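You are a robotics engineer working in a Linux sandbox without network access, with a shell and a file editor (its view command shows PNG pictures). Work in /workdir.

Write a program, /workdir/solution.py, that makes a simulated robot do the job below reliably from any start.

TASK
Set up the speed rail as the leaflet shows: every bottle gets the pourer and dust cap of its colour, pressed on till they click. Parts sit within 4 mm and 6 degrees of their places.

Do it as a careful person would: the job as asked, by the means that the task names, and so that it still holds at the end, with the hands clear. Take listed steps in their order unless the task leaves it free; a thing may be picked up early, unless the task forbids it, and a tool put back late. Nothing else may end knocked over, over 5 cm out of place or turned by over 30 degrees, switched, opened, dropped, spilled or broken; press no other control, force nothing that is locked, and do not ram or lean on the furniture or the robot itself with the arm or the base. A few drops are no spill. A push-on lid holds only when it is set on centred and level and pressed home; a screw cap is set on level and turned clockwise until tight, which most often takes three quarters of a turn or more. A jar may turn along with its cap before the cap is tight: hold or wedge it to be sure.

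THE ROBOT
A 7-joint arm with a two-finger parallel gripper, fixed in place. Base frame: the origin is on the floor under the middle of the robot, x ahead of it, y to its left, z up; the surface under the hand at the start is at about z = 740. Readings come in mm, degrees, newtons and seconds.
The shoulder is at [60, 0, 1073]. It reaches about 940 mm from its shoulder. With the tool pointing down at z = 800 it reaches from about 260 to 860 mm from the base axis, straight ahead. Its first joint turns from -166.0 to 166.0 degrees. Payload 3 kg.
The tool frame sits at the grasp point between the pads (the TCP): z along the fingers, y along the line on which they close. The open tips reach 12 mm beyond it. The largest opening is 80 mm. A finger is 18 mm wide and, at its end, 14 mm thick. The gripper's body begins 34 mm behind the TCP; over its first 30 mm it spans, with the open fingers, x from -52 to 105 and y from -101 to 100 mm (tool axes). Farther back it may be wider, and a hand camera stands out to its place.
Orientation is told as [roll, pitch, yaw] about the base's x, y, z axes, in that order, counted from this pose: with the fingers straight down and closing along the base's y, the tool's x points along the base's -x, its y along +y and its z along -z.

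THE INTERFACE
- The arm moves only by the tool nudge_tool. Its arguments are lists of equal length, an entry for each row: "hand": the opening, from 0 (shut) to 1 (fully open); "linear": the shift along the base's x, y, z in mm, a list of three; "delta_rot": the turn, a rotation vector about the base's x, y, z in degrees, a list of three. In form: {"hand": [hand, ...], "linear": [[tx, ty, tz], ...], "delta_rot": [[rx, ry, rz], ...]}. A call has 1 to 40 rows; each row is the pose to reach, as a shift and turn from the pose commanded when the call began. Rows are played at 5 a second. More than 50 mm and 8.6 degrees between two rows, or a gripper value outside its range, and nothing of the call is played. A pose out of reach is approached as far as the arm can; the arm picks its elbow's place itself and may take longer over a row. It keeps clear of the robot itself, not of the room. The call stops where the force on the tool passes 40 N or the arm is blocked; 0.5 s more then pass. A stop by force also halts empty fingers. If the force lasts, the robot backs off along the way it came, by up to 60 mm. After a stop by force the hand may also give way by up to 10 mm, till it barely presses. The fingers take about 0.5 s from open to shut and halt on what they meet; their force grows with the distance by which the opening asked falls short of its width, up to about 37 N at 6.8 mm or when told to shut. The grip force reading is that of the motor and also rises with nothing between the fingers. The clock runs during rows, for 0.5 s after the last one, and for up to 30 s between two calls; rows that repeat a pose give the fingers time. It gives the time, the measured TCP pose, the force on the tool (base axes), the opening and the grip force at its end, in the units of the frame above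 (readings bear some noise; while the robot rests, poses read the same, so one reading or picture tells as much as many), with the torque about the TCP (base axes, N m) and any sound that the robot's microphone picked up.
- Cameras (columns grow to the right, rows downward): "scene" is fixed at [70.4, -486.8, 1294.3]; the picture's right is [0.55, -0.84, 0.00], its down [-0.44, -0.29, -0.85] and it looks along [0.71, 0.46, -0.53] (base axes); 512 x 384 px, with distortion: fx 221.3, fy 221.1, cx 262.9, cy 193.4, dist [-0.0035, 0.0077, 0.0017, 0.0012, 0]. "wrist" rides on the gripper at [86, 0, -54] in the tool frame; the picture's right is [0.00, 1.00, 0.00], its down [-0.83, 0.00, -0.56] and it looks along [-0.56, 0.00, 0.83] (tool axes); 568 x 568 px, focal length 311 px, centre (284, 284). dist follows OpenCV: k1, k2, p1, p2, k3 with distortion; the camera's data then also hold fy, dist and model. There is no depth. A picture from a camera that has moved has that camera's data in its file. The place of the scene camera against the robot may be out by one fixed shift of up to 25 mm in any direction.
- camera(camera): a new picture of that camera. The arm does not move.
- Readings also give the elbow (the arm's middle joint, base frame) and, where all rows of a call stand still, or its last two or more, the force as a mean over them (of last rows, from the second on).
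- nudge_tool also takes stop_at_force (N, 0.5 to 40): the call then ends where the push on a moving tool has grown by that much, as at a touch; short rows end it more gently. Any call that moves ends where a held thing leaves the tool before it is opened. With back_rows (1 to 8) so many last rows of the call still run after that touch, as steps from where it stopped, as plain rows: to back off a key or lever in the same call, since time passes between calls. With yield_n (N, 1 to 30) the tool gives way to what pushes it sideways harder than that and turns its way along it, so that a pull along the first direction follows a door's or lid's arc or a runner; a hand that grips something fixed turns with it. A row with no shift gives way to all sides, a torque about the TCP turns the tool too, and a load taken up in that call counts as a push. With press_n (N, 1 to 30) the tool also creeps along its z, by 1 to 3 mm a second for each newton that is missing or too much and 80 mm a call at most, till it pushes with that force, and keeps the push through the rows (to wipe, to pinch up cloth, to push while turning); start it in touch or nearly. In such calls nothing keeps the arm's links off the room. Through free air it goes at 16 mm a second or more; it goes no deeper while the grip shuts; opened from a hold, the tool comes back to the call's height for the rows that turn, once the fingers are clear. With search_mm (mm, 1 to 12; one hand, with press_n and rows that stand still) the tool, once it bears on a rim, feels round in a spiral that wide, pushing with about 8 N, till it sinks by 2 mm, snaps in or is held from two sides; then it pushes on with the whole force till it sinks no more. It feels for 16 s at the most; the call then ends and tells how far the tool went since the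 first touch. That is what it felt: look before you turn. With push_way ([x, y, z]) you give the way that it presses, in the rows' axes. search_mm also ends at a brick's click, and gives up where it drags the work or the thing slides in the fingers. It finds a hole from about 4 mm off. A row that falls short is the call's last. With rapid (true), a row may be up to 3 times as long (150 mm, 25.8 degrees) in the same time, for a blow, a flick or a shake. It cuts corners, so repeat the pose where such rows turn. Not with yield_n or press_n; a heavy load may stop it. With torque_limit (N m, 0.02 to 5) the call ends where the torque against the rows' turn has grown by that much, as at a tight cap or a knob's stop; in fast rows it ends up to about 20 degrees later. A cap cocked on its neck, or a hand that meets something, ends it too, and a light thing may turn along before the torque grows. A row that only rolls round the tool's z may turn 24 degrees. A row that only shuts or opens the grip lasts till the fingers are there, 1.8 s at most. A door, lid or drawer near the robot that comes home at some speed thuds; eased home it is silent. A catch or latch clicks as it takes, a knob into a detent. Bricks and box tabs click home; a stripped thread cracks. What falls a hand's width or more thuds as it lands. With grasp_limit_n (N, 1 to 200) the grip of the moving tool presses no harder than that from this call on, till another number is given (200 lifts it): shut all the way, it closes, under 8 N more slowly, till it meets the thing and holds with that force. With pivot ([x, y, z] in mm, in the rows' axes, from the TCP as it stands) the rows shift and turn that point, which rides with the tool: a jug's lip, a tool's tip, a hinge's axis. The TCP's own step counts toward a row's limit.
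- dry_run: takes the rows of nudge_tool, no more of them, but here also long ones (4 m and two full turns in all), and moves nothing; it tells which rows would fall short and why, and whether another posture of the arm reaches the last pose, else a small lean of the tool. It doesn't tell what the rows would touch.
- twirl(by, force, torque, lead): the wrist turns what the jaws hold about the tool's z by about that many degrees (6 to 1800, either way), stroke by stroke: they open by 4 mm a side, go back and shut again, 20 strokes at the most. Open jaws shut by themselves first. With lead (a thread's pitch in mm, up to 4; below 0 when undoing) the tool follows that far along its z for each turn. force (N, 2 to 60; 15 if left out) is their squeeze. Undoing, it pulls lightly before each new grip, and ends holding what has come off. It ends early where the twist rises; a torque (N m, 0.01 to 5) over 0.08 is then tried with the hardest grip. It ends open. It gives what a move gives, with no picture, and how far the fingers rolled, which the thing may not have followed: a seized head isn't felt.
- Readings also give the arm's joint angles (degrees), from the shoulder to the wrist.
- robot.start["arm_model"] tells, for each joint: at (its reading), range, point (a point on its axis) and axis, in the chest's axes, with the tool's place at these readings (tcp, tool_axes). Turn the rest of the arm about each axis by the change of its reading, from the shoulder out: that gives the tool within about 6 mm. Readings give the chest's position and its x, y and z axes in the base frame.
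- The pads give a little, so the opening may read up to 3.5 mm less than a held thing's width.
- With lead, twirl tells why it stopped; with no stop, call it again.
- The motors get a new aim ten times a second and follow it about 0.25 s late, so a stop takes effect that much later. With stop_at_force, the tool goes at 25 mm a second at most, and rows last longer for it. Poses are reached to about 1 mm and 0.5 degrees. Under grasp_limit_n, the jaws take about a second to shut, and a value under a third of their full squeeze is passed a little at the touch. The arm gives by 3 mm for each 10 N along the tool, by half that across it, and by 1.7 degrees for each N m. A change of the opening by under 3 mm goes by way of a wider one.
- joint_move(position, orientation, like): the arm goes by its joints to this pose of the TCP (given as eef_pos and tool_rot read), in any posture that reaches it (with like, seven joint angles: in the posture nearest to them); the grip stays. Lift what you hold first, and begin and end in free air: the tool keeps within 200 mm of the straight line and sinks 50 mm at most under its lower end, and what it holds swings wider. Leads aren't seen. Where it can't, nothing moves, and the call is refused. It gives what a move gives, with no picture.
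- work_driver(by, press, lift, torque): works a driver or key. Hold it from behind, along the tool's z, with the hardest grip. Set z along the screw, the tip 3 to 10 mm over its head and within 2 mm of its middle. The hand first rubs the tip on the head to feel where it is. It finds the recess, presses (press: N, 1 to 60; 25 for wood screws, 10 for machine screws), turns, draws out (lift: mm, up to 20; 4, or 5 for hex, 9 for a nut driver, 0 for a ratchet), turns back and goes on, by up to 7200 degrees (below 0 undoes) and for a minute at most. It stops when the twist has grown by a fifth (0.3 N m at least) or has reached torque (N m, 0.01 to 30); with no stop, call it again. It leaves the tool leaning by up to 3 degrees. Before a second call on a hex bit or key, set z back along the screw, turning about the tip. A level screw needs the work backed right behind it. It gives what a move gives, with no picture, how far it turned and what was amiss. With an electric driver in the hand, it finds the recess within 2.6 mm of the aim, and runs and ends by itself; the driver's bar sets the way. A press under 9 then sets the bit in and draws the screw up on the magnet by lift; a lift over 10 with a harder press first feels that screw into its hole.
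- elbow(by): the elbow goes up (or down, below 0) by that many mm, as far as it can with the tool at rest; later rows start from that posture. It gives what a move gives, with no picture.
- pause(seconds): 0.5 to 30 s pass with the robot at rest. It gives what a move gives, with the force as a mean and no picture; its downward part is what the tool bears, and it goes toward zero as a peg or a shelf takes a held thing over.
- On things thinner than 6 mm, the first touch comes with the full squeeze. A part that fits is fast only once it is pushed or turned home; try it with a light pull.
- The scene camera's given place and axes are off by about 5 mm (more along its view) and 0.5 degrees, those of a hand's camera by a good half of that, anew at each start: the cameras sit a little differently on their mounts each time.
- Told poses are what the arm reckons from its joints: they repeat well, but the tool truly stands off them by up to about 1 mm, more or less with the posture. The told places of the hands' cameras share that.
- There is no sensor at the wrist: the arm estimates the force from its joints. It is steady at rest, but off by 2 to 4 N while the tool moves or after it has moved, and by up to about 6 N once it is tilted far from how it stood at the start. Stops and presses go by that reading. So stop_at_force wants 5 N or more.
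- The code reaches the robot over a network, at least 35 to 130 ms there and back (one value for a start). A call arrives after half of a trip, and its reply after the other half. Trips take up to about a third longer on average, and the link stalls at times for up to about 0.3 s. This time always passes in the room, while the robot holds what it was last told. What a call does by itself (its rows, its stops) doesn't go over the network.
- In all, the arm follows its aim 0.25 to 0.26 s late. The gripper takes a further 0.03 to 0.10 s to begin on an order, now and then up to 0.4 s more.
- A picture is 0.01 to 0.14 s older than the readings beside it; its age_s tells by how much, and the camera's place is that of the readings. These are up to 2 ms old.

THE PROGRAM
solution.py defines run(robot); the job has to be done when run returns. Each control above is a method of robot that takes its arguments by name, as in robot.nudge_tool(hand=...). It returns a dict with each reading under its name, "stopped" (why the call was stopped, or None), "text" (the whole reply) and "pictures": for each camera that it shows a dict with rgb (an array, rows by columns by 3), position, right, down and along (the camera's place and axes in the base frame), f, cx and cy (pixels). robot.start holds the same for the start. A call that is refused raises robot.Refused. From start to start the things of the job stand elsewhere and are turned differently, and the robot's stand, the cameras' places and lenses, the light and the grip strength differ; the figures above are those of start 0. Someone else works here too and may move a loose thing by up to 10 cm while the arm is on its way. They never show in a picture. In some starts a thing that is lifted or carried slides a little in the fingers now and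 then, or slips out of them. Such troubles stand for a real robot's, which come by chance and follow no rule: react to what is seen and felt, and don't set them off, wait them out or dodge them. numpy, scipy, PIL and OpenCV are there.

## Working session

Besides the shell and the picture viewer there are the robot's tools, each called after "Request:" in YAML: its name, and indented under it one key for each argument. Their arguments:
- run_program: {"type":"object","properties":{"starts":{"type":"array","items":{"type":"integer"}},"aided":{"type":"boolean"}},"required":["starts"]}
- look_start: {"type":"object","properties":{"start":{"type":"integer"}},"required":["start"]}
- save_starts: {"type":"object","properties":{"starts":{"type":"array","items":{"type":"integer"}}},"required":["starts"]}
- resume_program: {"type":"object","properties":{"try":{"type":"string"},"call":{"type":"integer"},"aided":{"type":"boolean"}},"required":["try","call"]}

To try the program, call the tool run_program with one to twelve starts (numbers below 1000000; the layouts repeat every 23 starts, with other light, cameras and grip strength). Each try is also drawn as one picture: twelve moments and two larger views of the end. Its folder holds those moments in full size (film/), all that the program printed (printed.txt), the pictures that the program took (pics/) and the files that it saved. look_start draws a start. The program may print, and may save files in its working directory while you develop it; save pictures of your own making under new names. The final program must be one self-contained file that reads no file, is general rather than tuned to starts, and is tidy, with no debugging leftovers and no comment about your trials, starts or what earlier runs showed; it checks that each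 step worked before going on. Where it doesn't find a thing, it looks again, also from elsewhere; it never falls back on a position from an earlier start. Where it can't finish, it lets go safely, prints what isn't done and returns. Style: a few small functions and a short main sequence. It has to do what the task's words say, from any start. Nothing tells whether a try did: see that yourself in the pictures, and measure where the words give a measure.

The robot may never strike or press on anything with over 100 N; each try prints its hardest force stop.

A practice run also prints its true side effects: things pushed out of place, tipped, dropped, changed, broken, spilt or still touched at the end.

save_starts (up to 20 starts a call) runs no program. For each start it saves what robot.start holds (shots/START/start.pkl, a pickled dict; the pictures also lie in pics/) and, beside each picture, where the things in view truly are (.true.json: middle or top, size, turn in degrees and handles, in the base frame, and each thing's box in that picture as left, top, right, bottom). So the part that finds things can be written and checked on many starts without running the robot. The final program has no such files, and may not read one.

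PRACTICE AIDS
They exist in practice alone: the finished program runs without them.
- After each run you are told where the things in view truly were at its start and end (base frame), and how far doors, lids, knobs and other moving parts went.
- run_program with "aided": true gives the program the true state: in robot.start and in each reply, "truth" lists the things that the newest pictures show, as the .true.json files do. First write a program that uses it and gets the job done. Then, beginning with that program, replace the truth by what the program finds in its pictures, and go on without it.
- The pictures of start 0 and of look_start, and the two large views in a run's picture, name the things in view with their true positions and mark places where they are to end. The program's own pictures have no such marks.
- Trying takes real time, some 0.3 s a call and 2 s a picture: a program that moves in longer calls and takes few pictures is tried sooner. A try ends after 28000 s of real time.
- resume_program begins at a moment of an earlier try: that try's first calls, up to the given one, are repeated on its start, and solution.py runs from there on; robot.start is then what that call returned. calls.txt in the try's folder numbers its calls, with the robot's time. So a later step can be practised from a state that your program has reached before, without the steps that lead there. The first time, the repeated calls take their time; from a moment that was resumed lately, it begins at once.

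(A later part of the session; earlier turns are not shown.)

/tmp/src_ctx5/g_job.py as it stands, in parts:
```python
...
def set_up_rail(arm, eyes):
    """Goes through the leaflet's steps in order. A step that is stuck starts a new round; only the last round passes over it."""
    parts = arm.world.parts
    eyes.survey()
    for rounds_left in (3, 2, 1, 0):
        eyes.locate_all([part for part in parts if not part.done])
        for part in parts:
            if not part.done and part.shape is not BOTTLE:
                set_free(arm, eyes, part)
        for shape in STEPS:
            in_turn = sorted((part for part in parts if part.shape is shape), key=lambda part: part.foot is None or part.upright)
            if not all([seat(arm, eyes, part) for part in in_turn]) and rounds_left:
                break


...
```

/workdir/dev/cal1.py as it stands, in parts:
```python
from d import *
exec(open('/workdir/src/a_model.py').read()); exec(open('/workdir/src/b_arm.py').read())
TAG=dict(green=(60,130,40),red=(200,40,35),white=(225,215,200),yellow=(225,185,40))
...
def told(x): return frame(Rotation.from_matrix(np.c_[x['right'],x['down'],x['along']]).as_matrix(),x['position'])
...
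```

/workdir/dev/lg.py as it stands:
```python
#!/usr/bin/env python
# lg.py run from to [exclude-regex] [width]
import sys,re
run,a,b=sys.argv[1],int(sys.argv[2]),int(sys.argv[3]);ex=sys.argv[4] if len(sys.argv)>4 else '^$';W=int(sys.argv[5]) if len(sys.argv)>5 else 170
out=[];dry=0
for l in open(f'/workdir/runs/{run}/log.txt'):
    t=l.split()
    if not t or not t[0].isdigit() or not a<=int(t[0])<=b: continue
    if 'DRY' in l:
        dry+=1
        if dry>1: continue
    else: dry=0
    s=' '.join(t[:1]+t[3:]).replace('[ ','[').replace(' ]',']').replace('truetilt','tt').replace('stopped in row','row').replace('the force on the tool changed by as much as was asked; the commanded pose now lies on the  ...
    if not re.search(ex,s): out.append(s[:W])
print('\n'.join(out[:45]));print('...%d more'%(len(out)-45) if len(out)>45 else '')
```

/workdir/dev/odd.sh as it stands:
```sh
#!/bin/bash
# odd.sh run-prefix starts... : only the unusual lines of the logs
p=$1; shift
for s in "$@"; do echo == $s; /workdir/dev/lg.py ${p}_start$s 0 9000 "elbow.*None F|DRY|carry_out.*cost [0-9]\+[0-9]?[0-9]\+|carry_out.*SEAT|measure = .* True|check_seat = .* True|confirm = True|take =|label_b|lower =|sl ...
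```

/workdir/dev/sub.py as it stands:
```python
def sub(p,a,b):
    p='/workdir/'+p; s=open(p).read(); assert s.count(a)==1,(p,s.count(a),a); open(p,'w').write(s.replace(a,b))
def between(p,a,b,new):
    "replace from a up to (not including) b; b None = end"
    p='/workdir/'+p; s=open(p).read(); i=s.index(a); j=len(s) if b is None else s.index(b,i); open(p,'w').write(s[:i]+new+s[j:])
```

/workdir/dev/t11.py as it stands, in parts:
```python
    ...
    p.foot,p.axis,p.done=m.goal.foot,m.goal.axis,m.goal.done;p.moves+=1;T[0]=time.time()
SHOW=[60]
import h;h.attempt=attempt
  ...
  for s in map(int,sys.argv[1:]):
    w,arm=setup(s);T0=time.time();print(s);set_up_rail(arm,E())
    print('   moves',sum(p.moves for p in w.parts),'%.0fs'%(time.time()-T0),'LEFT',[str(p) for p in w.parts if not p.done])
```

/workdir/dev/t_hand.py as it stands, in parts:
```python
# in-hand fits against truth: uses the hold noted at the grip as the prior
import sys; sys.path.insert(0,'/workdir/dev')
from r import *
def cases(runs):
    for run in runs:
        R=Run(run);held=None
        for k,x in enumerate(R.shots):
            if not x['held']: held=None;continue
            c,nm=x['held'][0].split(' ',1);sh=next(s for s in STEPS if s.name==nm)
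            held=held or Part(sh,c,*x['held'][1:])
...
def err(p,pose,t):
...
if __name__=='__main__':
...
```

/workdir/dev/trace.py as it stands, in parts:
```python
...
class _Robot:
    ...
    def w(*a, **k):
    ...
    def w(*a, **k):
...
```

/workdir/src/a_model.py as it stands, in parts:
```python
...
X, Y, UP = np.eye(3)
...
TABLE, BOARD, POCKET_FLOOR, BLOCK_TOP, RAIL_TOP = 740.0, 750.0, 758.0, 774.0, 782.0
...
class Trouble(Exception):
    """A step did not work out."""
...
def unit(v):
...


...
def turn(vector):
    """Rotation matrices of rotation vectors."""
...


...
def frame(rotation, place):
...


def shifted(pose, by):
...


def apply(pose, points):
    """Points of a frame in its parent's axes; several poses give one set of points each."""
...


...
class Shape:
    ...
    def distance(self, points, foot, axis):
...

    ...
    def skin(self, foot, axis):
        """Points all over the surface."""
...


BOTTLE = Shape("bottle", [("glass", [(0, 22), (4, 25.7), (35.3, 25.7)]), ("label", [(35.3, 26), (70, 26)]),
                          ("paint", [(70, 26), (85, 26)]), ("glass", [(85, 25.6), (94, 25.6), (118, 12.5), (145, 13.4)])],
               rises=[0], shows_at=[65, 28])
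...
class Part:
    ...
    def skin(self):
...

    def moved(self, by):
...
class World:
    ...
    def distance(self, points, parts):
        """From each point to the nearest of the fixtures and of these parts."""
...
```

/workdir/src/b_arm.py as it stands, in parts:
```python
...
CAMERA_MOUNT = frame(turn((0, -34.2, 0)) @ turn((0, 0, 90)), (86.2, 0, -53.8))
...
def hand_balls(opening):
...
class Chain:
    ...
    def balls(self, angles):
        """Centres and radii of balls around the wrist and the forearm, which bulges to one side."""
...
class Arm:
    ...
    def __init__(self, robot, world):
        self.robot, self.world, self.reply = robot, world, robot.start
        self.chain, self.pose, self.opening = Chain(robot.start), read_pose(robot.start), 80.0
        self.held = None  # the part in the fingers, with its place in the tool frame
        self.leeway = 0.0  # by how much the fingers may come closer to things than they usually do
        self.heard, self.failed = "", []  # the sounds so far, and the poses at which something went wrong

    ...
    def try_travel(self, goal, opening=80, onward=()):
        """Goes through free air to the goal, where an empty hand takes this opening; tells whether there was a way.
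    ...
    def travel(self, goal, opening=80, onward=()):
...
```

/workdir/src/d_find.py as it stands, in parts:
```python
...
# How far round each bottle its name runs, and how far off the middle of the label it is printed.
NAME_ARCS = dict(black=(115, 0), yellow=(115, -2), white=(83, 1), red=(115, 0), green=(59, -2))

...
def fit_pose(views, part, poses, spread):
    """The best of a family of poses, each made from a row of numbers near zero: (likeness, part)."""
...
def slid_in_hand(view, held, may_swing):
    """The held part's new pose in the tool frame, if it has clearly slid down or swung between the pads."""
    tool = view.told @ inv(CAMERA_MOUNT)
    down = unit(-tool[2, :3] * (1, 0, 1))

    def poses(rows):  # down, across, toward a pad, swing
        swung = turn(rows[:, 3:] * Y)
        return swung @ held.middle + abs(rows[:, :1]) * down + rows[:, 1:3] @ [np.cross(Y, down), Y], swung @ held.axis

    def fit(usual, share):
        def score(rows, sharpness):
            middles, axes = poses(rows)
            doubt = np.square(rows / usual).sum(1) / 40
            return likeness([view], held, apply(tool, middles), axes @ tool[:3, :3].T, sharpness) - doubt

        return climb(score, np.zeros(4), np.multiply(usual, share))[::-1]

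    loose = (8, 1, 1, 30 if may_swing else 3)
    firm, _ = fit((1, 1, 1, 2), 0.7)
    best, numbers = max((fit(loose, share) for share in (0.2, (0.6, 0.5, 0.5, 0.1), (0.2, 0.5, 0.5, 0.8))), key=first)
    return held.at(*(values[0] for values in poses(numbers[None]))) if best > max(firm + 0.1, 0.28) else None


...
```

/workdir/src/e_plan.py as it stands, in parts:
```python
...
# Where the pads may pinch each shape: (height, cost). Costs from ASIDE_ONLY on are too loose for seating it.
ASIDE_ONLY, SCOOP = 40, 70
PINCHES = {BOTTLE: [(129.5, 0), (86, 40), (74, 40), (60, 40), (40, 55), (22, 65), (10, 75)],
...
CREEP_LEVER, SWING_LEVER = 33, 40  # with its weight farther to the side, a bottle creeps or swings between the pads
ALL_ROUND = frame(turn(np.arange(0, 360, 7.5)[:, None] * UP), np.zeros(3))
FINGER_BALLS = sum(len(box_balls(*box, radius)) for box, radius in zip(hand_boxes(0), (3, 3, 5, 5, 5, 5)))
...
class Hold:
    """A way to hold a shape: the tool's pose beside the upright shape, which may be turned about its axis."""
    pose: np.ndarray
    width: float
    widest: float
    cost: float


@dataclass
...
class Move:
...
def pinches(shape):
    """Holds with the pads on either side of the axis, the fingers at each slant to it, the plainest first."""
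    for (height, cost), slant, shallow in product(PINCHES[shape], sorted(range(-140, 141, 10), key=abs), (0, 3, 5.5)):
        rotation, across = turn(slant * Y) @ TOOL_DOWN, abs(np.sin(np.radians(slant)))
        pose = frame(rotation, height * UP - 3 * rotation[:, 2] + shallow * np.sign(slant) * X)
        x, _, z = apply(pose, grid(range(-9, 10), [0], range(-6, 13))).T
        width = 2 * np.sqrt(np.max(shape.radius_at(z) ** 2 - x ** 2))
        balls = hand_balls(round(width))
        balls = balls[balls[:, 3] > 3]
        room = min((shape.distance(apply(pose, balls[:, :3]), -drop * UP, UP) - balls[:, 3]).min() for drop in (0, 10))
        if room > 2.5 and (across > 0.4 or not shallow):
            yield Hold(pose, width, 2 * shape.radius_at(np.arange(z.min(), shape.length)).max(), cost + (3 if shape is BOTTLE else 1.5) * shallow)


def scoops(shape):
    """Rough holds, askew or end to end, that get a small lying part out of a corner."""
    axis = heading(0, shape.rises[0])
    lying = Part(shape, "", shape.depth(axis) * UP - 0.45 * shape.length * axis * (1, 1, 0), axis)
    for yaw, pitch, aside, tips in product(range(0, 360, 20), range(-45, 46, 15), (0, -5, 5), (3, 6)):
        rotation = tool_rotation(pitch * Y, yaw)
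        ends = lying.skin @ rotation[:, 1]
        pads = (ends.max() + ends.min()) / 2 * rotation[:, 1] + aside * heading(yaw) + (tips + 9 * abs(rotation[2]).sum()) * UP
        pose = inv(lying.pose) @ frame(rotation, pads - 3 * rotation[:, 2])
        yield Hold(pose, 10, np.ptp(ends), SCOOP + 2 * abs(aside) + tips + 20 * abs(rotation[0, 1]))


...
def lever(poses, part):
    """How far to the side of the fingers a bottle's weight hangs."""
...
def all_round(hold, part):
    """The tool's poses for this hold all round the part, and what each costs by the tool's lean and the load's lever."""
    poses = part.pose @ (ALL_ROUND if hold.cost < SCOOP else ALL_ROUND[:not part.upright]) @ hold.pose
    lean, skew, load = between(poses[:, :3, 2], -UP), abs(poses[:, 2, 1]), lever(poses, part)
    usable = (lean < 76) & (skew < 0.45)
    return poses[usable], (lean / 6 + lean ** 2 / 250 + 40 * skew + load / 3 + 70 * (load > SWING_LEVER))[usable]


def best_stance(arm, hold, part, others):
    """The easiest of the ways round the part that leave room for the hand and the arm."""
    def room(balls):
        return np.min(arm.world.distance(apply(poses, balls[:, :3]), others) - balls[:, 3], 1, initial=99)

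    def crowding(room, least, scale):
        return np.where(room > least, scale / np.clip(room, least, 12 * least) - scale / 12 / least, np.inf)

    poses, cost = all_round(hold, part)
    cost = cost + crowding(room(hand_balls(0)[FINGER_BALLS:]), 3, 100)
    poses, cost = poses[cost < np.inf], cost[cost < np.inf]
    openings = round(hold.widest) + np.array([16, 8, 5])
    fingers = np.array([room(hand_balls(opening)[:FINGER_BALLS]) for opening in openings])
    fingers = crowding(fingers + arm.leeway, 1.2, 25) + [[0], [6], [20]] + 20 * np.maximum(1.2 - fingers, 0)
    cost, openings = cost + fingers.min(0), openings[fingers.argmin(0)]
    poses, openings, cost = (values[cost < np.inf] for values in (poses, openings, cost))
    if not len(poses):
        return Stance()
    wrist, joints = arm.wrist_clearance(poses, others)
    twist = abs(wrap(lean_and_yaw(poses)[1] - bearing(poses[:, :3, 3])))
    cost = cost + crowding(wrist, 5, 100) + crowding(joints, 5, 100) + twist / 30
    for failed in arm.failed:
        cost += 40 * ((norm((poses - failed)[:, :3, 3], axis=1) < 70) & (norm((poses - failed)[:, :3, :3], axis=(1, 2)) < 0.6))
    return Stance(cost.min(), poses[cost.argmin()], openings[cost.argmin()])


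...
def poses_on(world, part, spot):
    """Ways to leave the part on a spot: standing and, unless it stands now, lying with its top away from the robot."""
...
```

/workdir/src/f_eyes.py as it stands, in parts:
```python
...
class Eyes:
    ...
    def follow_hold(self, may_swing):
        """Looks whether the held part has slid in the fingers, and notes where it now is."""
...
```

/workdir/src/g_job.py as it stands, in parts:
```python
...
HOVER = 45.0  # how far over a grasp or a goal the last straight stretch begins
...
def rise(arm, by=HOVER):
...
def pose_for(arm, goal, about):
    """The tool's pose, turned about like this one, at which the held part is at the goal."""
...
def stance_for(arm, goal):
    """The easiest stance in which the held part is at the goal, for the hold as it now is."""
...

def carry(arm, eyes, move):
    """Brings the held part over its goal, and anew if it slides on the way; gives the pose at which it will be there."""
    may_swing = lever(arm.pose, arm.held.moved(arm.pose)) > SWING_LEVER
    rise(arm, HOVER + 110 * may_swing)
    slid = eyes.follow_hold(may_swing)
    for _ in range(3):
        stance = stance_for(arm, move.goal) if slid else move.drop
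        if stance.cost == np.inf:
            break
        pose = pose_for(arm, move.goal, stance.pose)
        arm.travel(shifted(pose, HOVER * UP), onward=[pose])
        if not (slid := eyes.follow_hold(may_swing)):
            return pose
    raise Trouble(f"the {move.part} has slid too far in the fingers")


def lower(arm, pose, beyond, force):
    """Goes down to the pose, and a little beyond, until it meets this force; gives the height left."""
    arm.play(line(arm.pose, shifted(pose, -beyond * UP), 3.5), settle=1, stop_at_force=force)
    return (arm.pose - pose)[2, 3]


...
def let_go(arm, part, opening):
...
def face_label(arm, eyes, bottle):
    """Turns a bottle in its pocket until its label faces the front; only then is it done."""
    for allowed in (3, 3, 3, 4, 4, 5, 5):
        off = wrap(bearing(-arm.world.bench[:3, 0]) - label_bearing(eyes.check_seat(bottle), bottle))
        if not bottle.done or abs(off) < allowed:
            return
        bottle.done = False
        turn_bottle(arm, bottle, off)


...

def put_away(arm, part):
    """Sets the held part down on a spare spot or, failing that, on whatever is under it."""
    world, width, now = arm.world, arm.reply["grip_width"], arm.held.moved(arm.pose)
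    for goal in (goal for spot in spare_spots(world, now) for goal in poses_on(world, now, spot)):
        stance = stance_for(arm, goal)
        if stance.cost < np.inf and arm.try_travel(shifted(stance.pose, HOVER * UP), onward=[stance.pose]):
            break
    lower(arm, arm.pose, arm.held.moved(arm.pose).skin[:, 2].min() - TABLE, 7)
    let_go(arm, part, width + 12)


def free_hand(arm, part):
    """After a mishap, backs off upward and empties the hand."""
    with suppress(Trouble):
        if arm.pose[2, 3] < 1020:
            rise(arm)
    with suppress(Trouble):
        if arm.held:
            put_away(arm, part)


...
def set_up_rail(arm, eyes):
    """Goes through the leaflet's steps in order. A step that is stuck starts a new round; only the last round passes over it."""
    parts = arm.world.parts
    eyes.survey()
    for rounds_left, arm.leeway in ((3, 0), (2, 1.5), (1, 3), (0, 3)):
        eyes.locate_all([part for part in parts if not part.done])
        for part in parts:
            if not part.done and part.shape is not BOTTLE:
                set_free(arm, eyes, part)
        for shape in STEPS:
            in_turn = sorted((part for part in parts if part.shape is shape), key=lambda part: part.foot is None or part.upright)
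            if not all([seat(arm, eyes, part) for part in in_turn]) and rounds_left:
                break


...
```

View /tmp/a.png

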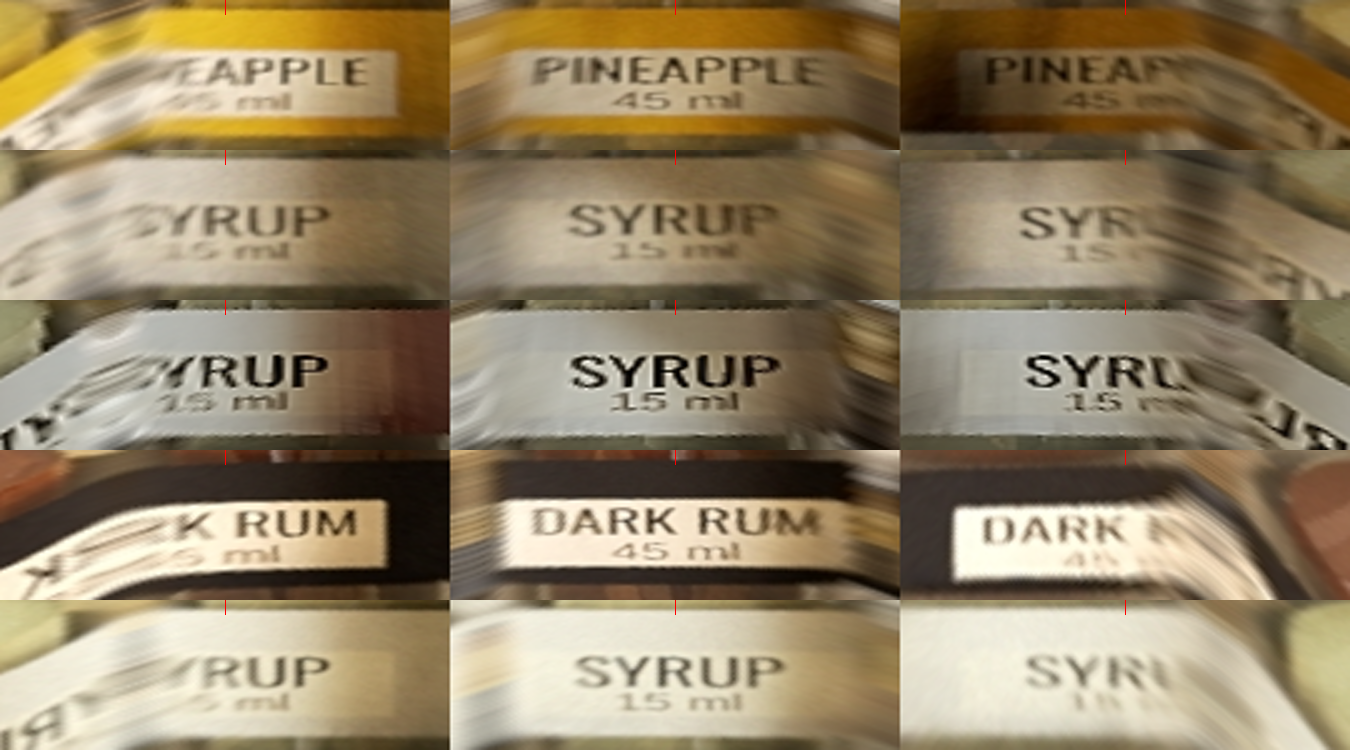

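```bash
cd /workdir && cat > /tmp/ed9.py <<'EOF'
import sys; sys.path.insert(0,'/workdir/dev')
from sub import *
sub('src/d_find.py','white=(83, 1)','white=(83, 0)')
sub('src/g_job.py','for allowed in (3, 3, 3, 4, 4, 5, 5):','for allowed in (2.4, 2.4, 2.4, 3, 4, 5, 5):')
sub('src/d_find.py','doubt = np.square(rows / usual).sum(1) / 40','doubt = np.minimum(np.square(rows / usual), (2, 99, 99, 99)).sum(1) / 40')
sub('src/d_find.py','(0.2, (0.6, 0.5, 0.5, 0.1), (0.2, 0.5, 0.5, 0.8))), key=first)','shares), key=first)')
sub('src/d_find.py','''    loose = (8, 1, 1, 30 if may_swing else 3)
''','''    loose = (8, 1, 1, 30 if may_swing else 3)
    shares = (0.2, (0.6, 0.5, 0.5, 0.1), (2, 0.5, 0.5, 0.1), (0.2, 0.5, 0.5, 0.8))
''')
EOF
python /tmp/ed9.py; cd dev; cat > t_hand3.py <<'EOF'
import sys; sys.path.insert(0,'/workdir/dev')
from t_hand import cases, err
from r import *
import collections
F=collections.defaultdict(list)
for run,n,v,h,pose,t in cases(sys.argv[1:]):
    f=slid_in_hand(v,h,lever(pose,h.moved(pose))>SWING_LEVER)
    q=h.moved(v.told@inv(CAMERA_MOUNT));firm=fit_pose([v],q,lambda r:(q.middle+r*.999,np.tile(q.axis,(len(r),1))),(.5,.5,.5))[0]
    if err(h,pose,t)[0]<3: F[h.shape.name].append(round(firm,2))
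    if not f and err(h,pose,t)[0]>4: print('MISSED',run[4:],n,h,'%.1f %.0f'%err(h,pose,t),'firm %.2f'%firm)
    if f: print(run[4:],n,h,'prior %.1f %.0f fit %.1f %.0f'%(*err(h,pose,t),*err(f,pose,t)),'firm %.2f'%firm)
for k,v in F.items(): print(k,np.sort(v)[:6],np.median(v))
EOF
./par.sh t_hand3.py $(cd ../runs; ls -d 017_* 021_* 022_*)
```

```text
MISSED start13 289 red dust cap 12.5 4 firm 0.20
MISSED start13 292 red dust cap 11.9 3 firm 0.29
MISSED start13 341 black bottle 16.4 16 firm 0.32
start13 503 red bottle prior 0.9 0 fit 4.1 4 firm 0.55
MISSED start13 585 red bottle 4.3 4 firm 0.40
start2 312 black bottle prior 5.0 2 fit 0.9 0 firm 0.60
start2 315 black bottle prior 5.8 2 fit 1.9 0 firm 0.60
start2 603 white bottle prior 4.6 1 fit 1.6 0 firm 0.38
start2 606 white bottle prior 5.4 1 fit 2.0 0 firm 0.42
MISSED start2 996 red dust cap 4.2 2 firm 0.75
start5 870 steel jigger prior 2.4 0 fit 1.7 0 firm 0.63
MISSED start63 308 red bottle 7.0 2 firm 0.44
MISSED start63 313 red bottle 7.4 2 firm 0.43
MISSED start63 338 red bottle 6.5 2 firm 0.22
MISSED start71 403 white bottle 6.4 6 firm 0.16
start74 681 red bottle prior 23.6 2 fit 2.1 1 firm 0.42
start88 913 green bottle prior 2.4 0 fit 8.0 2 firm 0.22
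pourer [0.47 0.51 0.57 0.57 0.58 0.61] 0.75
bottle [0.04 0.05 0.15 0.16 0.21 0.22] 0.58
dust cap [0.37 0.4  0.41 0.42 0.46 0.49] 0.77
jigger [0.41 0.45 0.5  0.51 0.51 0.52] 0.58
MISSED start8 403 yellow bottle 6.0 2 firm 0.30
MISSED start8 406 yellow bottle 5.6 2 firm 0.30
MISSED start8 478 yellow bottle 4.1 4 firm 0.51
start53 285 steel jigger prior 3.8 8 fit 2.2 0 firm 0.30
MISSED start53 289 steel jigger 9.4 19 firm 0.23
MISSED start67 298 white bottle 6.7 0 firm 0.37
start67 367 green bottle prior 10.4 4 fit 4.1 4 firm 0.09
start67 371 green bottle prior 11.2 4 fit 4.5 4 firm 0.09
MISSED start67 399 green bottle 7.6 1 firm 0.04
start67 880 green dust cap prior 1.7 0 fit 2.9 0 firm 0.74
start72 306 red dust cap prior 1.2 9 fit 1.0 2 firm 0.42
pourer [0.19 0.52 0.55 0.56 0.56 0.57] 0.735
dust cap [0.3  0.39 0.41 0.42 0.46 0.49] 0.77
bottle [0.03 0.03 0.04 0.06 0.18 0.19] 0.605
jigger [0.3  0.51 0.53 0.53 0.53 0.54] 0.57
```

```bash
cd /workdir && cat > /tmp/ed10.py <<'EOF'
import sys; sys.path.insert(0,'/workdir/dev')
from sub import *
sub('src/b_arm.py','''        self.leeway = 0.0  # by how much the fingers may come closer to things than they usually do
''','')
sub('src/g_job.py','for rounds_left, arm.leeway in ((3, 0), (2, 1.5), (1, 3), (0, 3)):','for rounds_left in (3, 2, 1, 0):')
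sub('src/e_plan.py','''    def room(balls):
        return np.min(arm.world.distance(apply(poses, balls[:, :3]), others) - balls[:, 3], 1, initial=99)
''','''    def room(balls, parts=others):
        return np.min(arm.world.distance(apply(poses, balls[:, :3]), parts) - balls[:, 3], 1, initial=99)
''')
sub('src/e_plan.py','''    poses, cost = all_round(hold, part)
    cost = cost +''','''    def finger_cost(balls):  # at a price, the fingers may graze a fixture, though not a loose part
        left = room(balls)
        return np.minimum(crowding(left, 1.2, 25), np.where((left > -2) & (left == room(balls, [])), 45 - 15 * np.minimum(left, 1.2), np.inf))

    poses, cost = all_round(hold, part)
    cost = cost +''')
sub('src/e_plan.py','''    fingers = np.array([room(hand_balls(opening)[:FINGER_BALLS]) for opening in openings])
    fingers = crowding(fingers + arm.leeway, 1.2, 25) + [[0], [6], [20]] + 20 * np.maximum(1.2 - fingers, 0)
''','''    fingers = np.array([finger_cost(hand_balls(opening)[:FINGER_BALLS]) for opening in openings]) + [[0], [6], [20]]
''')
sub('src/e_plan.py','''    widest: float
    cost: float
''','''    widest: float
    cost: float
    scoop: bool = False  # a scoop fits only the shape as it lies
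''')
sub('src/e_plan.py','ASIDE_ONLY, SCOOP = 40, 70','ASIDE_ONLY = 40')
sub('src/e_plan.py','SCOOP + 2 * abs(aside) + tips + 20 * abs(rotation[0, 1]))','70 + 2 * abs(aside) + tips + 20 * abs(rotation[0, 1]), scoop=True)')
sub('src/e_plan.py','(ALL_ROUND if hold.cost < SCOOP else ALL_ROUND[:not part.upright])','(ALL_ROUND[:not part.upright] if hold.scoop else ALL_ROUND)')
sub('src/e_plan.py','cost + (3 if shape is BOTTLE else 1.5) * shallow)','cost + weakness * shallow)')
sub('src/e_plan.py','''        if room > 2.5 and (across''','''        weakness = 3 + max(50 - height, 0) / 5 if shape is BOTTLE else 1.5
        if room > 2.5 and (across''')
between('src/g_job.py','def carry(','def lower(','''def carry(arm, eyes, move):
    """Brings the held part over its goal, and anew if it slides on the way; gives the pose at which it will be there."""
    gripped, may_swing = arm.held, lever(arm.pose, arm.held.moved(arm.pose)) > SWING_LEVER
    rise(arm, HOVER + 110 * may_swing)
    slid = eyes.follow_hold(may_swing)
    if gripped.moved(arm.pose).upright and norm(arm.held.middle - gripped.middle) > 8:
        put_down(arm, move.part)
        raise Trouble(f"the {move.part} was about to slip from the fingers")
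    for _ in range(3):
        stance = stance_for(arm, move.goal) if slid else move.drop
        if stance.cost == np.inf:
            break
        pose = pose_for(arm, move.goal, stance.pose)
        arm.travel(shifted(pose, HOVER * UP), onward=[pose])
        if not (slid := eyes.follow_hold(may_swing)):
            return pose
    raise Trouble(f"the {move.part} has slid too far in the fingers")


''')
between('src/g_job.py','def put_away(','def free_hand(','''def put_down(arm, part):
    """Sets the held part down on whatever is under it."""
    lower(arm, arm.pose, arm.held.moved(arm.pose).skin[:, 2].min() - TABLE, 7)
    let_go(arm, part, min(arm.reply["grip_width"] + 14, 80))


def put_away(arm, part):
    """Sets the held part down, on a spare spot if there is a way to one."""
    world, now = arm.world, arm.held.moved(arm.pose)
    for goal in (goal for spot in spare_spots(world, now) for goal in poses_on(world, now, spot)):
        stance = stance_for(arm, goal)
        if stance.cost < np.inf and arm.try_travel(shifted(stance.pose, HOVER * UP), onward=[stance.pose]):
            break
    put_down(arm, part)


''')
EOF
python /tmp/ed10.py && ./mk.sh; cd dev; cat >> t10.py <<'EOF'
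def perturb(w,seed):
    r=np.random.default_rng(seed);w.leaflet=frame(turn(r.normal()*.4*UP)@w.leaflet[:3,:3],w.leaflet[:3,3]+r.normal(size=3)*(1,2,0))
    for p in w.parts:
        p.foot=p.foot+r.normal(size=3)*(1,1,.3)
        if not p.upright: p.axis=unit(p.axis+r.normal(size=3)*.012)
EOF
sed -i 's/w,arm=setup(s);T0=time.time();print(s)/w,arm=setup(s%23);s>22 and perturb(w,s);T0=time.time();print(s)/; s/^SHOW=\[60\]/SHOW=[125]/' t11.py; time ./par.sh t11.py $(seq 23 45) > /tmp/plan.txt; cut -c1-150 /tmp/plan.txt | tr -s ' ' | awk '/^[0-9]+$/{printf "\n%s:", $0; next} {printf " |%s", $0}'
```

```text
1654 solution.py

23: | moves 15 5s LEFT []
25: | black bottle [ 116. -392.] L-87 -> [-320. 60.] h60 sl70 off3.0 cost 49+48+37 lean 29 op 8 6s | white bottle [ 153. -280.] L2 -> [-251. 392.] L109 h40 sl-110 off3.0 cost 70+71+14 lean 29 op 8 18s | moves 22 46s LEFT []
27: | moves 17 6s LEFT []
29: | moves 21 57s LEFT []
31: | moves 20 42s LEFT []
33: | moves 18 12s LEFT []
35: | moves 18 14s LEFT []
37: | green dust cap [123. -54.] L-0 -> [-292. -180.] L-0 h24 sl90 off5.5 cost 8+121+18 lean 41 op 8 14s | moves 19 23s LEFT []
39: | moves 19 17s LEFT []
41: | moves 20 40s LEFT []
43: | moves 18 6s LEFT []
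45: | green bottle [153. 245.] L-2 -> [-294. -312.] L-111 h22 sl-100 off3.0 cost 91+135+17 lean 23 op 5 18s | moves 20 28s LEFT []
24: | moves 22 30s LEFT []
26: | moves 22 48s LEFT []
28: | green bottle [ 78. 395.] L90 -> [-363. 498.] L-53 h22 sl120 off3.0 cost 91+38+23 lean 30 op 16 23s | moves 23 55s LEFT []
30: | moves 19 15s LEFT []
32: | moves 21 41s LEFT []
34: | moves 22 55s LEFT []
36: | red dust cap [ 149. -315.] L9 -> [-317. -303.] L-100 h18 sl-98 off8.0 cost 103+48+9 lean 16 op 15 12s | black bottle [ 144. -371.] L-1 -> [-347. -465.] L4 h22 sl-110 off0.0 cost 65+53+20 lean 24 op 16 16s | moves 25 94s LEFT []
38: | moves 16 5s LEFT []
40: | moves 21 31s LEFT []
42: | black pourer [-163. 38.] L177 -> [-306. -212.] L-88 h23 sl-97 off3.7 cost 93+32+16 lean 10 op 15 12s | moves 24 39s LEFT []
44: | moves 22 33s LEFT []
real	7m26.786s
user	12m12.640s
sys	0m0.911s
```

Request:
run_program:
  starts: [106,93,101,108,110,100]
  aided: true

```text
start 106: the program ran to its end; ended at 1389 s after 916 calls; force stops 0; side effects: none; picture: runs/023_start106/film.png
truly, at the start (base frame, mm): small rum bottle middle [830.0, -105.0, 812.0], turned -50.0 degrees; small pineapple bottle middle [466.0, 214.0, 812.0], turned 14.0 degrees; small syrup bottle middle [746.0, 16.0, 822.0], turned 3.0 degrees; small bitter bottle middle [576.0, 523.0, 822.0], turned 117.0 degrees; small lime bottle middle [702.0, 479.0, 822.0], turned -62.0 degrees; short jigger middle [603.0, -219.0, 781.0], turned -170.0 degrees; black pourer middle [802.0, 427.0, 770.0], turned 176.0 degrees; black dust cap middle [738.0, 239.0, 768.0], turned -32.0 degrees; yellow pourer middle [676.0, 610.0, 770.0], turned -115.0 degrees; yellow dust cap middle [467.0, -89.0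, 758.0], turned 19.0 degrees; white pourer middle [479.0, 500.0, 770.0], turned 146.0 degrees; white dust cap middle [580.0, 163.0, 768.0], turned -22.0 degrees; red pourer middle [455.0, 107.0, 770.0], turned 91.0 degrees; red dust cap middle [731.0, -223.0, 758.0], turned -125.0 degrees; green pourer middle [586.0, 262.0, 767.0], turned -175.0 degrees; green dust cap middle [798.0, 125.0, 759.0], turned 91.0 degrees
truly, at the end (base frame, mm): small rum bottle middle [663.0, 356.0, 830.0], turned -92.0 degrees; small pineapple bottle middle [664.0, 283.0, 830.0], turned -90.0 degrees; small syrup bottle middle [665.0, 211.0, 830.0], turned -91.0 degrees; small bitter bottle middle [663.0, 139.0, 830.0], turned -90.0 degrees; small lime bottle middle [665.0, 67.0, 830.0], turned -91.0 degrees; short jigger middle [664.0, 1.0, 799.0], turned 165.0 degrees; black pourer middle [663.0, 356.0, 912.0], turned -107.0 degrees; black dust cap middle [663.0, 356.0, 932.0], turned -21.0 degrees; yellow pourer middle [664.0, 283.0, 912.0], turned -10.0 degrees; yellow dust cap middle [664.0, 283.0, 932.0], turned 55.0 degrees; white pourer middle [665.0, 211.0, 912.0], turned -173.0 degrees; white dust cap middle [665.0, 211.0, 932.0], turned -24.0 degrees; red pourer middle [663.0, 139.0, 912.0], turned 124.0 degrees; red dust cap middle [663.0, 139.0, 932.0], turned -51.0 degrees; green pourer middle [665.0, 67.0, 912.0], turned -81.0 degrees; green dust cap middle [665.0, 67.0, 932.0], turned 165.0 degrees
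Trying again: out of reach.
The speed rail is set up.

start 93: the program ran to its end; ended at 1325 s after 923 calls; force stops 0; side effects: none; picture: runs/023_start93/film.png
truly, at the start (base frame, mm): small rum bottle middle [669.0, -491.0, 765.0], turned 0.0 degrees; small pineapple bottle middle [637.0, 248.0, 822.0], turned -66.0 degrees; small syrup bottle middle [381.0, -257.0, 765.0], turned -84.0 degrees; small bitter bottle middle [758.0, 279.0, 822.0], turned -40.0 degrees; small lime bottle middle [508.0, 349.0, 822.0], turned 160.0 degrees; short jigger middle [763.0, -13.0, 791.0], turned 25.0 degrees; black pourer middle [441.0, 137.0, 770.0], turned 109.0 degrees; black dust cap middle [469.0, -30.0, 749.0], turned 87.0 degrees; yellow pourer middle [735.0, 377.0, 770.0], turned 118.0 degrees; yellow dust cap middle [504.0, -359.0, 768.0], turned 76.0 degrees; white pourer middle [443.0, 56.0, 757.0], turned 81.0 degrees; white dust cap middle [773.0, -179.0, 768.0], turned 116.0 degrees; red pourer middle [734.0, 124.0, 780.0], turned 24.0 degrees; red dust cap middle [728.0, -238.0, 768.0], turned 56.0 degrees; green pourer middle [750.0, -94.0, 780.0], turned 66.0 degrees; green dust cap middle [481.0, -92.0, 758.0], turned 127.0 degrees
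truly, at the end (base frame, mm): small rum bottle middle [663.0, 156.0, 830.0], turned -90.0 degrees; small pineapple bottle middle [663.0, 83.0, 830.0], turned -89.0 degrees; small syrup bottle middle [664.0, 10.0, 830.0], turned -89.0 degrees; small bitter bottle middle [663.0, -61.0, 830.0], turned -89.0 degrees; small lime bottle middle [663.0, -133.0, 830.0], turned -90.0 degrees; short jigger middle [664.0, -201.0, 799.0], turned 31.0 degrees; black pourer middle [663.0, 156.0, 912.0], turned 106.0 degrees; black dust cap middle [663.0, 156.0, 932.0], turned -105.0 degrees; yellow pourer middle [663.0, 83.0, 912.0], turned 138.0 degrees; yellow dust cap middle [663.0, 83.0, 932.0], turned 117.0 degrees; white pourer middle [664.0, 10.0, 912.0], turned -30.0 degrees; white dust cap middle [664.0, 10.0, 932.0], turned 148.0 degrees; red pourer middle [663.0, -61.0, 912.0], turned -32.0 degrees; red dust cap middle [663.0, -61.0, 932.0], turned 61.0 degrees; green pourer middle [663.0, -133.0, 912.0], turned -21.0 degrees; green dust cap middle [663.0, -133.0, 932.0], turned 94.0 degrees
The speed rail is set up.

start 101: the program ran to its end; ended at 1507 s after 1015 calls; force stops 0; side effects: none; picture: runs/023_start101/film.png
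truly, at the start (base frame, mm): small rum bottle middle [930.0, 21.0, 765.0], turned -123.0 degrees; small pineapple bottle middle [439.0, 189.0, 765.0], turned -43.0 degrees; small syrup bottle middle [812.0, 194.0, 822.0], turned -36.0 degrees; small bitter bottle middle [271.0, 525.0, 822.0], turned -82.0 degrees; small lime bottle middle [492.0, 725.0, 812.0], turned 145.0 degrees; short jigger middle [732.0, 408.0, 791.0], turned -102.0 degrees; black pourer middle [602.0, 545.0, 780.0], turned 124.0 degrees; black dust cap middle [680.0, 33.0, 758.0], turned -176.0 degrees; yellow pourer middle [327.0, 669.0, 770.0], turned -53.0 degrees; yellow dust cap middle [738.0, 117.0, 768.0], turned -92.0 degrees; white pourer middle [663.0, 478.0, 780.0], turned 68.0 degrees; white dust cap middle [527.0, 307.0, 768.0], turned -131.0 degrees; red pourer middle [617.0, 247.0, 780.0], turned 77.0 degrees; red dust cap middle [892.0, 129.0, 768.0], turned -36.0 degrees; green pourer middle [311.0, 402.0, 770.0], turned -69.0 degrees; green dust cap middle [802.0, 304.0, 768.0], turned -99.0 degrees
truly, at the end (base frame, mm): small rum bottle middle [500.0, 508.0, 830.0], turned -45.0 degrees; small pineapple bottle middle [550.0, 457.0, 830.0], turned -46.0 degrees; small syrup bottle middle [602.0, 405.0, 830.0], turned -46.0 degrees; small bitter bottle middle [654.0, 355.0, 830.0], turned -43.0 degrees; small lime bottle middle [704.0, 304.0, 830.0], turned -44.0 degrees; short jigger middle [752.0, 257.0, 799.0], turned -140.0 degrees; black pourer middle [500.0, 508.0, 912.0], turned 96.0 degrees; black dust cap middle [500.0, 508.0, 932.0], turned -138.0 degrees; yellow pourer middle [550.0, 457.0, 912.0], turned -124.0 degrees; yellow dust cap middle [550.0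, 457.0, 932.0], turned -61.0 degrees; white pourer middle [602.0, 405.0, 912.0], turned 65.0 degrees; white dust cap middle [602.0, 405.0, 932.0], turned -47.0 degrees; red pourer middle [654.0, 355.0, 912.0], turned 43.0 degrees; red dust cap middle [654.0, 355.0, 932.0], turned 9.0 degrees; green pourer middle [704.0, 304.0, 912.0], turned -140.0 degrees; green dust cap middle [704.0, 304.0, 932.0], turned -89.0 degrees
The speed rail is set up.

start 108: the program ran to its end; ended at 1210 s after 864 calls; force stops 1, the hardest at 40 N; side effects: none; picture: runs/023_start108/film.png
truly, at the start (base frame, mm): small rum bottle middle [732.0, 70.0, 812.0], turned -169.0 degrees; small pineapple bottle middle [489.0, 747.0, 822.0], turned 103.0 degrees; small syrup bottle middle [592.0, 106.0, 766.0], turned -41.0 degrees; small bitter bottle middle [589.0, 732.0, 812.0], turned -31.0 degrees; small lime bottle middle [428.0, 572.0, 822.0], turned -137.0 degrees; short jigger middle [677.0, 520.0, 791.0], turned -180.0 degrees; black pourer middle [523.0, 241.0, 757.0], turned 116.0 degrees; black dust cap middle [613.0, 366.0, 768.0], turned -141.0 degrees; yellow pourer middle [313.0, 625.0, 770.0], turned -49.0 degrees; yellow dust cap middle [722.0, 251.0, 768.0], turned -127.0 degrees; white pourer middle [380.0, 398.0, 770.0], turned 125.0 degrees; white dust cap middle [619.0, 321.0, 768.0], turned -71.0 degrees; red pourer middle [359.0, 690.0, 770.0], turned -55.0 degrees; red dust cap middle [584.0, 390.0, 768.0], turned -56.0 degrees; green pourer middle [629.0, 579.0, 780.0], turned 159.0 degrees; green dust cap middle [559.0, 197.0, 758.0], turned -44.0 degrees
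truly, at the end (base frame, mm): small rum bottle middle [538.0, 543.0, 830.0], turned -44.0 degrees; small pineapple bottle middle [587.0, 493.0, 830.0], turned -44.0 degrees; small syrup bottle middle [640.0, 443.0, 830.0], turned -46.0 degrees; small bitter bottle middle [690.0, 390.0, 830.0], turned -44.0 degrees; small lime bottle middle [740.0, 340.0, 830.0], turned -46.0 degrees; short jigger middle [787.0, 292.0, 799.0], turned -128.0 degrees; black pourer middle [538.0, 543.0, 912.0], turned -120.0 degrees; black dust cap middle [538.0, 543.0, 932.0], turned -154.0 degrees; yellow pourer middle [587.0, 493.0, 912.0], turned -121.0 degrees; yellow dust cap middle [587.0, 493.0, 932.0], turned -130.0 degrees; white pourer middle [640.0, 443.0, 912.0], turned 81.0 degrees; white dust cap middle [640.0, 443.0, 932.0], turned -87.0 degrees; red pourer middle [690.0, 390.0, 912.0], turned -121.0 degrees; red dust cap middle [690.0, 390.0, 932.0], turned -59.0 degrees; green pourer middle [740.0, 340.0, 912.0], turned 127.0 degrees; green dust cap middle [740.0, 340.0, 932.0], turned -49.0 degrees
The speed rail is set up.

start 110: the program ran to its end; ended at 1348 s after 929 calls; force stops 0; side effects: none; picture: runs/023_start110/film.png
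truly, at the start (base frame, mm): small rum bottle middle [892.0, 134.0, 766.0], turned -135.0 degrees; small pineapple bottle middle [327.0, 617.0, 822.0], turned -57.0 degrees; small syrup bottle middle [483.0, 371.0, 822.0], turned -122.0 degrees; small bitter bottle middle [311.0, 737.0, 822.0], turned 5.0 degrees; small lime bottle middle [485.0, 653.0, 822.0], turned -72.0 degrees; short jigger middle [747.0, 168.0, 791.0], turned 137.0 degrees; black pourer middle [403.0, 758.0, 780.0], turned 38.0 degrees; black dust cap middle [327.0, 380.0, 758.0], turned -51.0 degrees; yellow pourer middle [300.0, 433.0, 755.0], turned 45.0 degrees; yellow dust cap middle [552.0, 346.0, 768.0], turned -22.0 degrees; white pourer middle [730.0, 396.0, 780.0], turned 9.0 degrees; white dust cap middle [577.0, 192.0, 768.0], turned 145.0 degrees; red pourer middle [208.0, 580.0, 780.0], turned 34.0 degrees; red dust cap middle [577.0, 298.0, 768.0], turned 19.0 degrees; green pourer middle [255.0, 640.0, 780.0], turned -70.0 degrees; green dust cap middle [401.0, 340.0, 758.0], turned 36.0 degrees
truly, at the end (base frame, mm): small rum bottle middle [430.0, 580.0, 830.0], turned -45.0 degrees; small pineapple bottle middle [482.0, 528.0, 830.0], turned -45.0 degrees; small syrup bottle middle [532.0, 478.0, 830.0], turned -46.0 degrees; small bitter bottle middle [584.0, 426.0, 830.0], turned -45.0 degrees; small lime bottle middle [635.0, 375.0, 830.0], turned -44.0 degrees; short jigger middle [681.0, 329.0, 799.0], turned 115.0 degrees; black pourer middle [430.0, 580.0, 912.0], turned 13.0 degrees; black dust cap middle [430.0, 580.0, 932.0], turned -32.0 degrees; yellow pourer middle [482.0, 528.0, 912.0], turned 44.0 degrees; yellow dust cap middle [482.0, 528.0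, 932.0], turned 0.0 degrees; white pourer middle [532.0, 478.0, 912.0], turned -18.0 degrees; white dust cap middle [532.0, 478.0, 932.0], turned 160.0 degrees; red pourer middle [584.0, 426.0, 912.0], turned 22.0 degrees; red dust cap middle [584.0, 426.0, 932.0], turned 6.0 degrees; green pourer middle [635.0, 375.0, 912.0], turned -135.0 degrees; green dust cap middle [635.0, 375.0, 932.0], turned 2.0 degrees
The speed rail is set up.

start 100: the program ran to its end; ended at 1338 s after 858 calls; force stops 0; side effects: none; picture: runs/023_start100/film.png
truly, at the start (base frame, mm): small rum bottle middle [660.0, -256.0, 822.0], turned 41.0 degrees; small pineapple bottle middle [692.0, 569.0, 766.0], turned -2.0 degrees; small syrup bottle middle [535.0, -255.0, 822.0], turned 74.0 degrees; small bitter bottle middle [781.0, 434.0, 822.0], turned -119.0 degrees; small lime bottle middle [697.0, 355.0, 822.0], turned -54.0 degrees; short jigger middle [743.0, 15.0, 791.0], turned -162.0 degrees; black pourer middle [629.0, 387.0, 780.0], turned 16.0 degrees; black dust cap middle [579.0, -163.0, 768.0], turned 111.0 degrees; yellow pourer middle [480.0, 373.0, 770.0], turned 50.0 degrees; yellow dust cap middle [746.0, -341.0, 758.0], turned 46.0 degrees; white pourer middle [478.0, 293.0, 770.0], turned -110.0 degrees; white dust cap middle [777.0, 173.0, 768.0], turned 142.0 degrees; red pourer middle [587.0, 117.0, 767.0], turned 74.0 degrees; red dust cap middle [706.0, -341.0, 758.0], turned 41.0 degrees; green pourer middle [616.0, 490.0, 770.0], turned -126.0 degrees; green dust cap middle [448.0, 4.0, 758.0], turned -55.0 degrees
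truly, at the end (base frame, mm): small rum bottle middle [665.0, 255.0, 830.0], turned -86.0 degrees; small pineapple bottle middle [664.0, 183.0, 830.0], turned -89.0 degrees; small syrup bottle middle [665.0, 111.0, 830.0], turned -89.0 degrees; small bitter bottle middle [664.0, 38.0, 830.0], turned -89.0 degrees; small lime bottle middle [665.0, -32.0, 830.0], turned -89.0 degrees; short jigger middle [665.0, -101.0, 799.0], turned 94.0 degrees; black pourer middle [665.0, 255.0, 912.0], turned -13.0 degrees; black dust cap middle [665.0, 255.0, 932.0], turned 134.0 degrees; yellow pourer middle [664.0, 183.0, 912.0], turned -43.0 degrees; yellow dust cap middle [664.0, 183.0, 932.0], turned 98.0 degrees; white pourer middle [665.0, 111.0, 912.0], turned -67.0 degrees; white dust cap middle [665.0, 111.0, 932.0], turned 168.0 degrees; red pourer middle [664.0, 38.0, 912.0], turned 120.0 degrees; red dust cap middle [664.0, 38.0, 932.0], turned 75.0 degrees; green pourer middle [665.0, -32.0, 912.0], turned 151.0 degrees; green dust cap middle [665.0, -32.0, 932.0], turned -55.0 degrees
The speed rail is set up.
```

```bash
cd /workdir; dev/odd.sh 023 106 108 100 93 101 110 | grep -v "carry_out.*bottle"; grep -B4 -A4 "40 N\|passed\|blocked" runs/023_start108/log.txt | cut -c1-260
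```

```text
== 106
249 carry_out black pourer -> [-305. 140. 740.] tilt 0.0 h44 sl-20 off0.0 cost 45+30+10 lean 20 op 26
301 carry_out green dust cap -> [-292.5 -180. 749.] tilt 90.0 h20 sl-62 off9.3 cost 93+42+17 lean 11 op 43
661 > nudge_tool {} None F [-1.3, 0.0, -0.8] w 45.7 at [666.1, 514.6, 881.5]
661 EXC carry_out Trouble('out of reach')
916 END []

== 108
547 > nudge_tool {} STOP row 1: the force on the tool passed its limit at 40 N (the readings are from after the stop); the c None F [1.0, -0.1, -0.6] w 26.3 at [742.7, 339.3, 891.5
864 END []

== 100
841 > nudge_tool {'press_n': 9, 'search_mm': 5, 'push_way': [0, 0, -1]} None F [-0.9, 5.5, 6.5] w 35.5 at [669.2, -101.7, 823.2] t: 1318.5
858 END []

== 93
795 confirm = False 0.18 [-0.6 -0.4 0.]
810 confirm = False 0.16 [-0.3 -0.1 0.]
923 END []

== 101
131 measure = yellow dust cap False 0.01 [-105. -269.4 750.1] tilt 1.3 ERR [-40.3 69.8 -0.4] tt 0 yaw -90.0
131 search ['yellow dust cap']
479 slid_in_hand = prior 0.0 ERR [-0.3 0.2 0.5] tt 1 yaw 171.0 SLID [-8.1 -0.6 -0.1] swing -3.1 | fit 3.1 ERR [-0.8 1.3 -7.2] tt 1 yaw 171.0
897 confirm = False 0.31 [16.9 -7.2 0.]
997 > nudge_tool {'press_n': 9, 'search_mm': 5, 'push_way': [0, 0, -1]} STOP row 6: it sank and bears again, or is held from two sides; the commanded pose is now the measured o Non
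1015 END []

== 110
929 END []

 527   716   74    slid_in_hand = prior  0.0 ERR [-0.7 -0.   0.5] truetilt 0 yaw 173.0
 528   719   74   lower = -1.0 F [-0.1, 0.7, 1.9]
 541   735   74   check_seat = green bottle True 0.67 [   3.5 -115.3  759. ] tilt 0.6 ERR [ 0.5 -1.   1.5] truetilt 0 yaw 173.0
 541   735   74   label_bearing = 58
 547   746   74    > nudge_tool {} STOP stopped in row 1: the force on the tool passed its limit at 40 N (the readings are from after the stop); the c None F [1.0, -0.1, -0.6] w 26.3 at [742.7, 339.3, 891.5] 
 547   746   74   take = w 26.3 of 26.4 F 31.3 q [ 41  55 -24  65  21  66  85]
 550   754   74   lower = -2.0 F [0.5, 0.9, 2.3]
 563   768   75   check_seat = green bottle True 0.60 [   4.3 -112.6  758. ] tilt 0.0 ERR [1.3 0.6 0.5] truetilt 0 yaw -20.0
 563   768   75   label_bearing = 251
```

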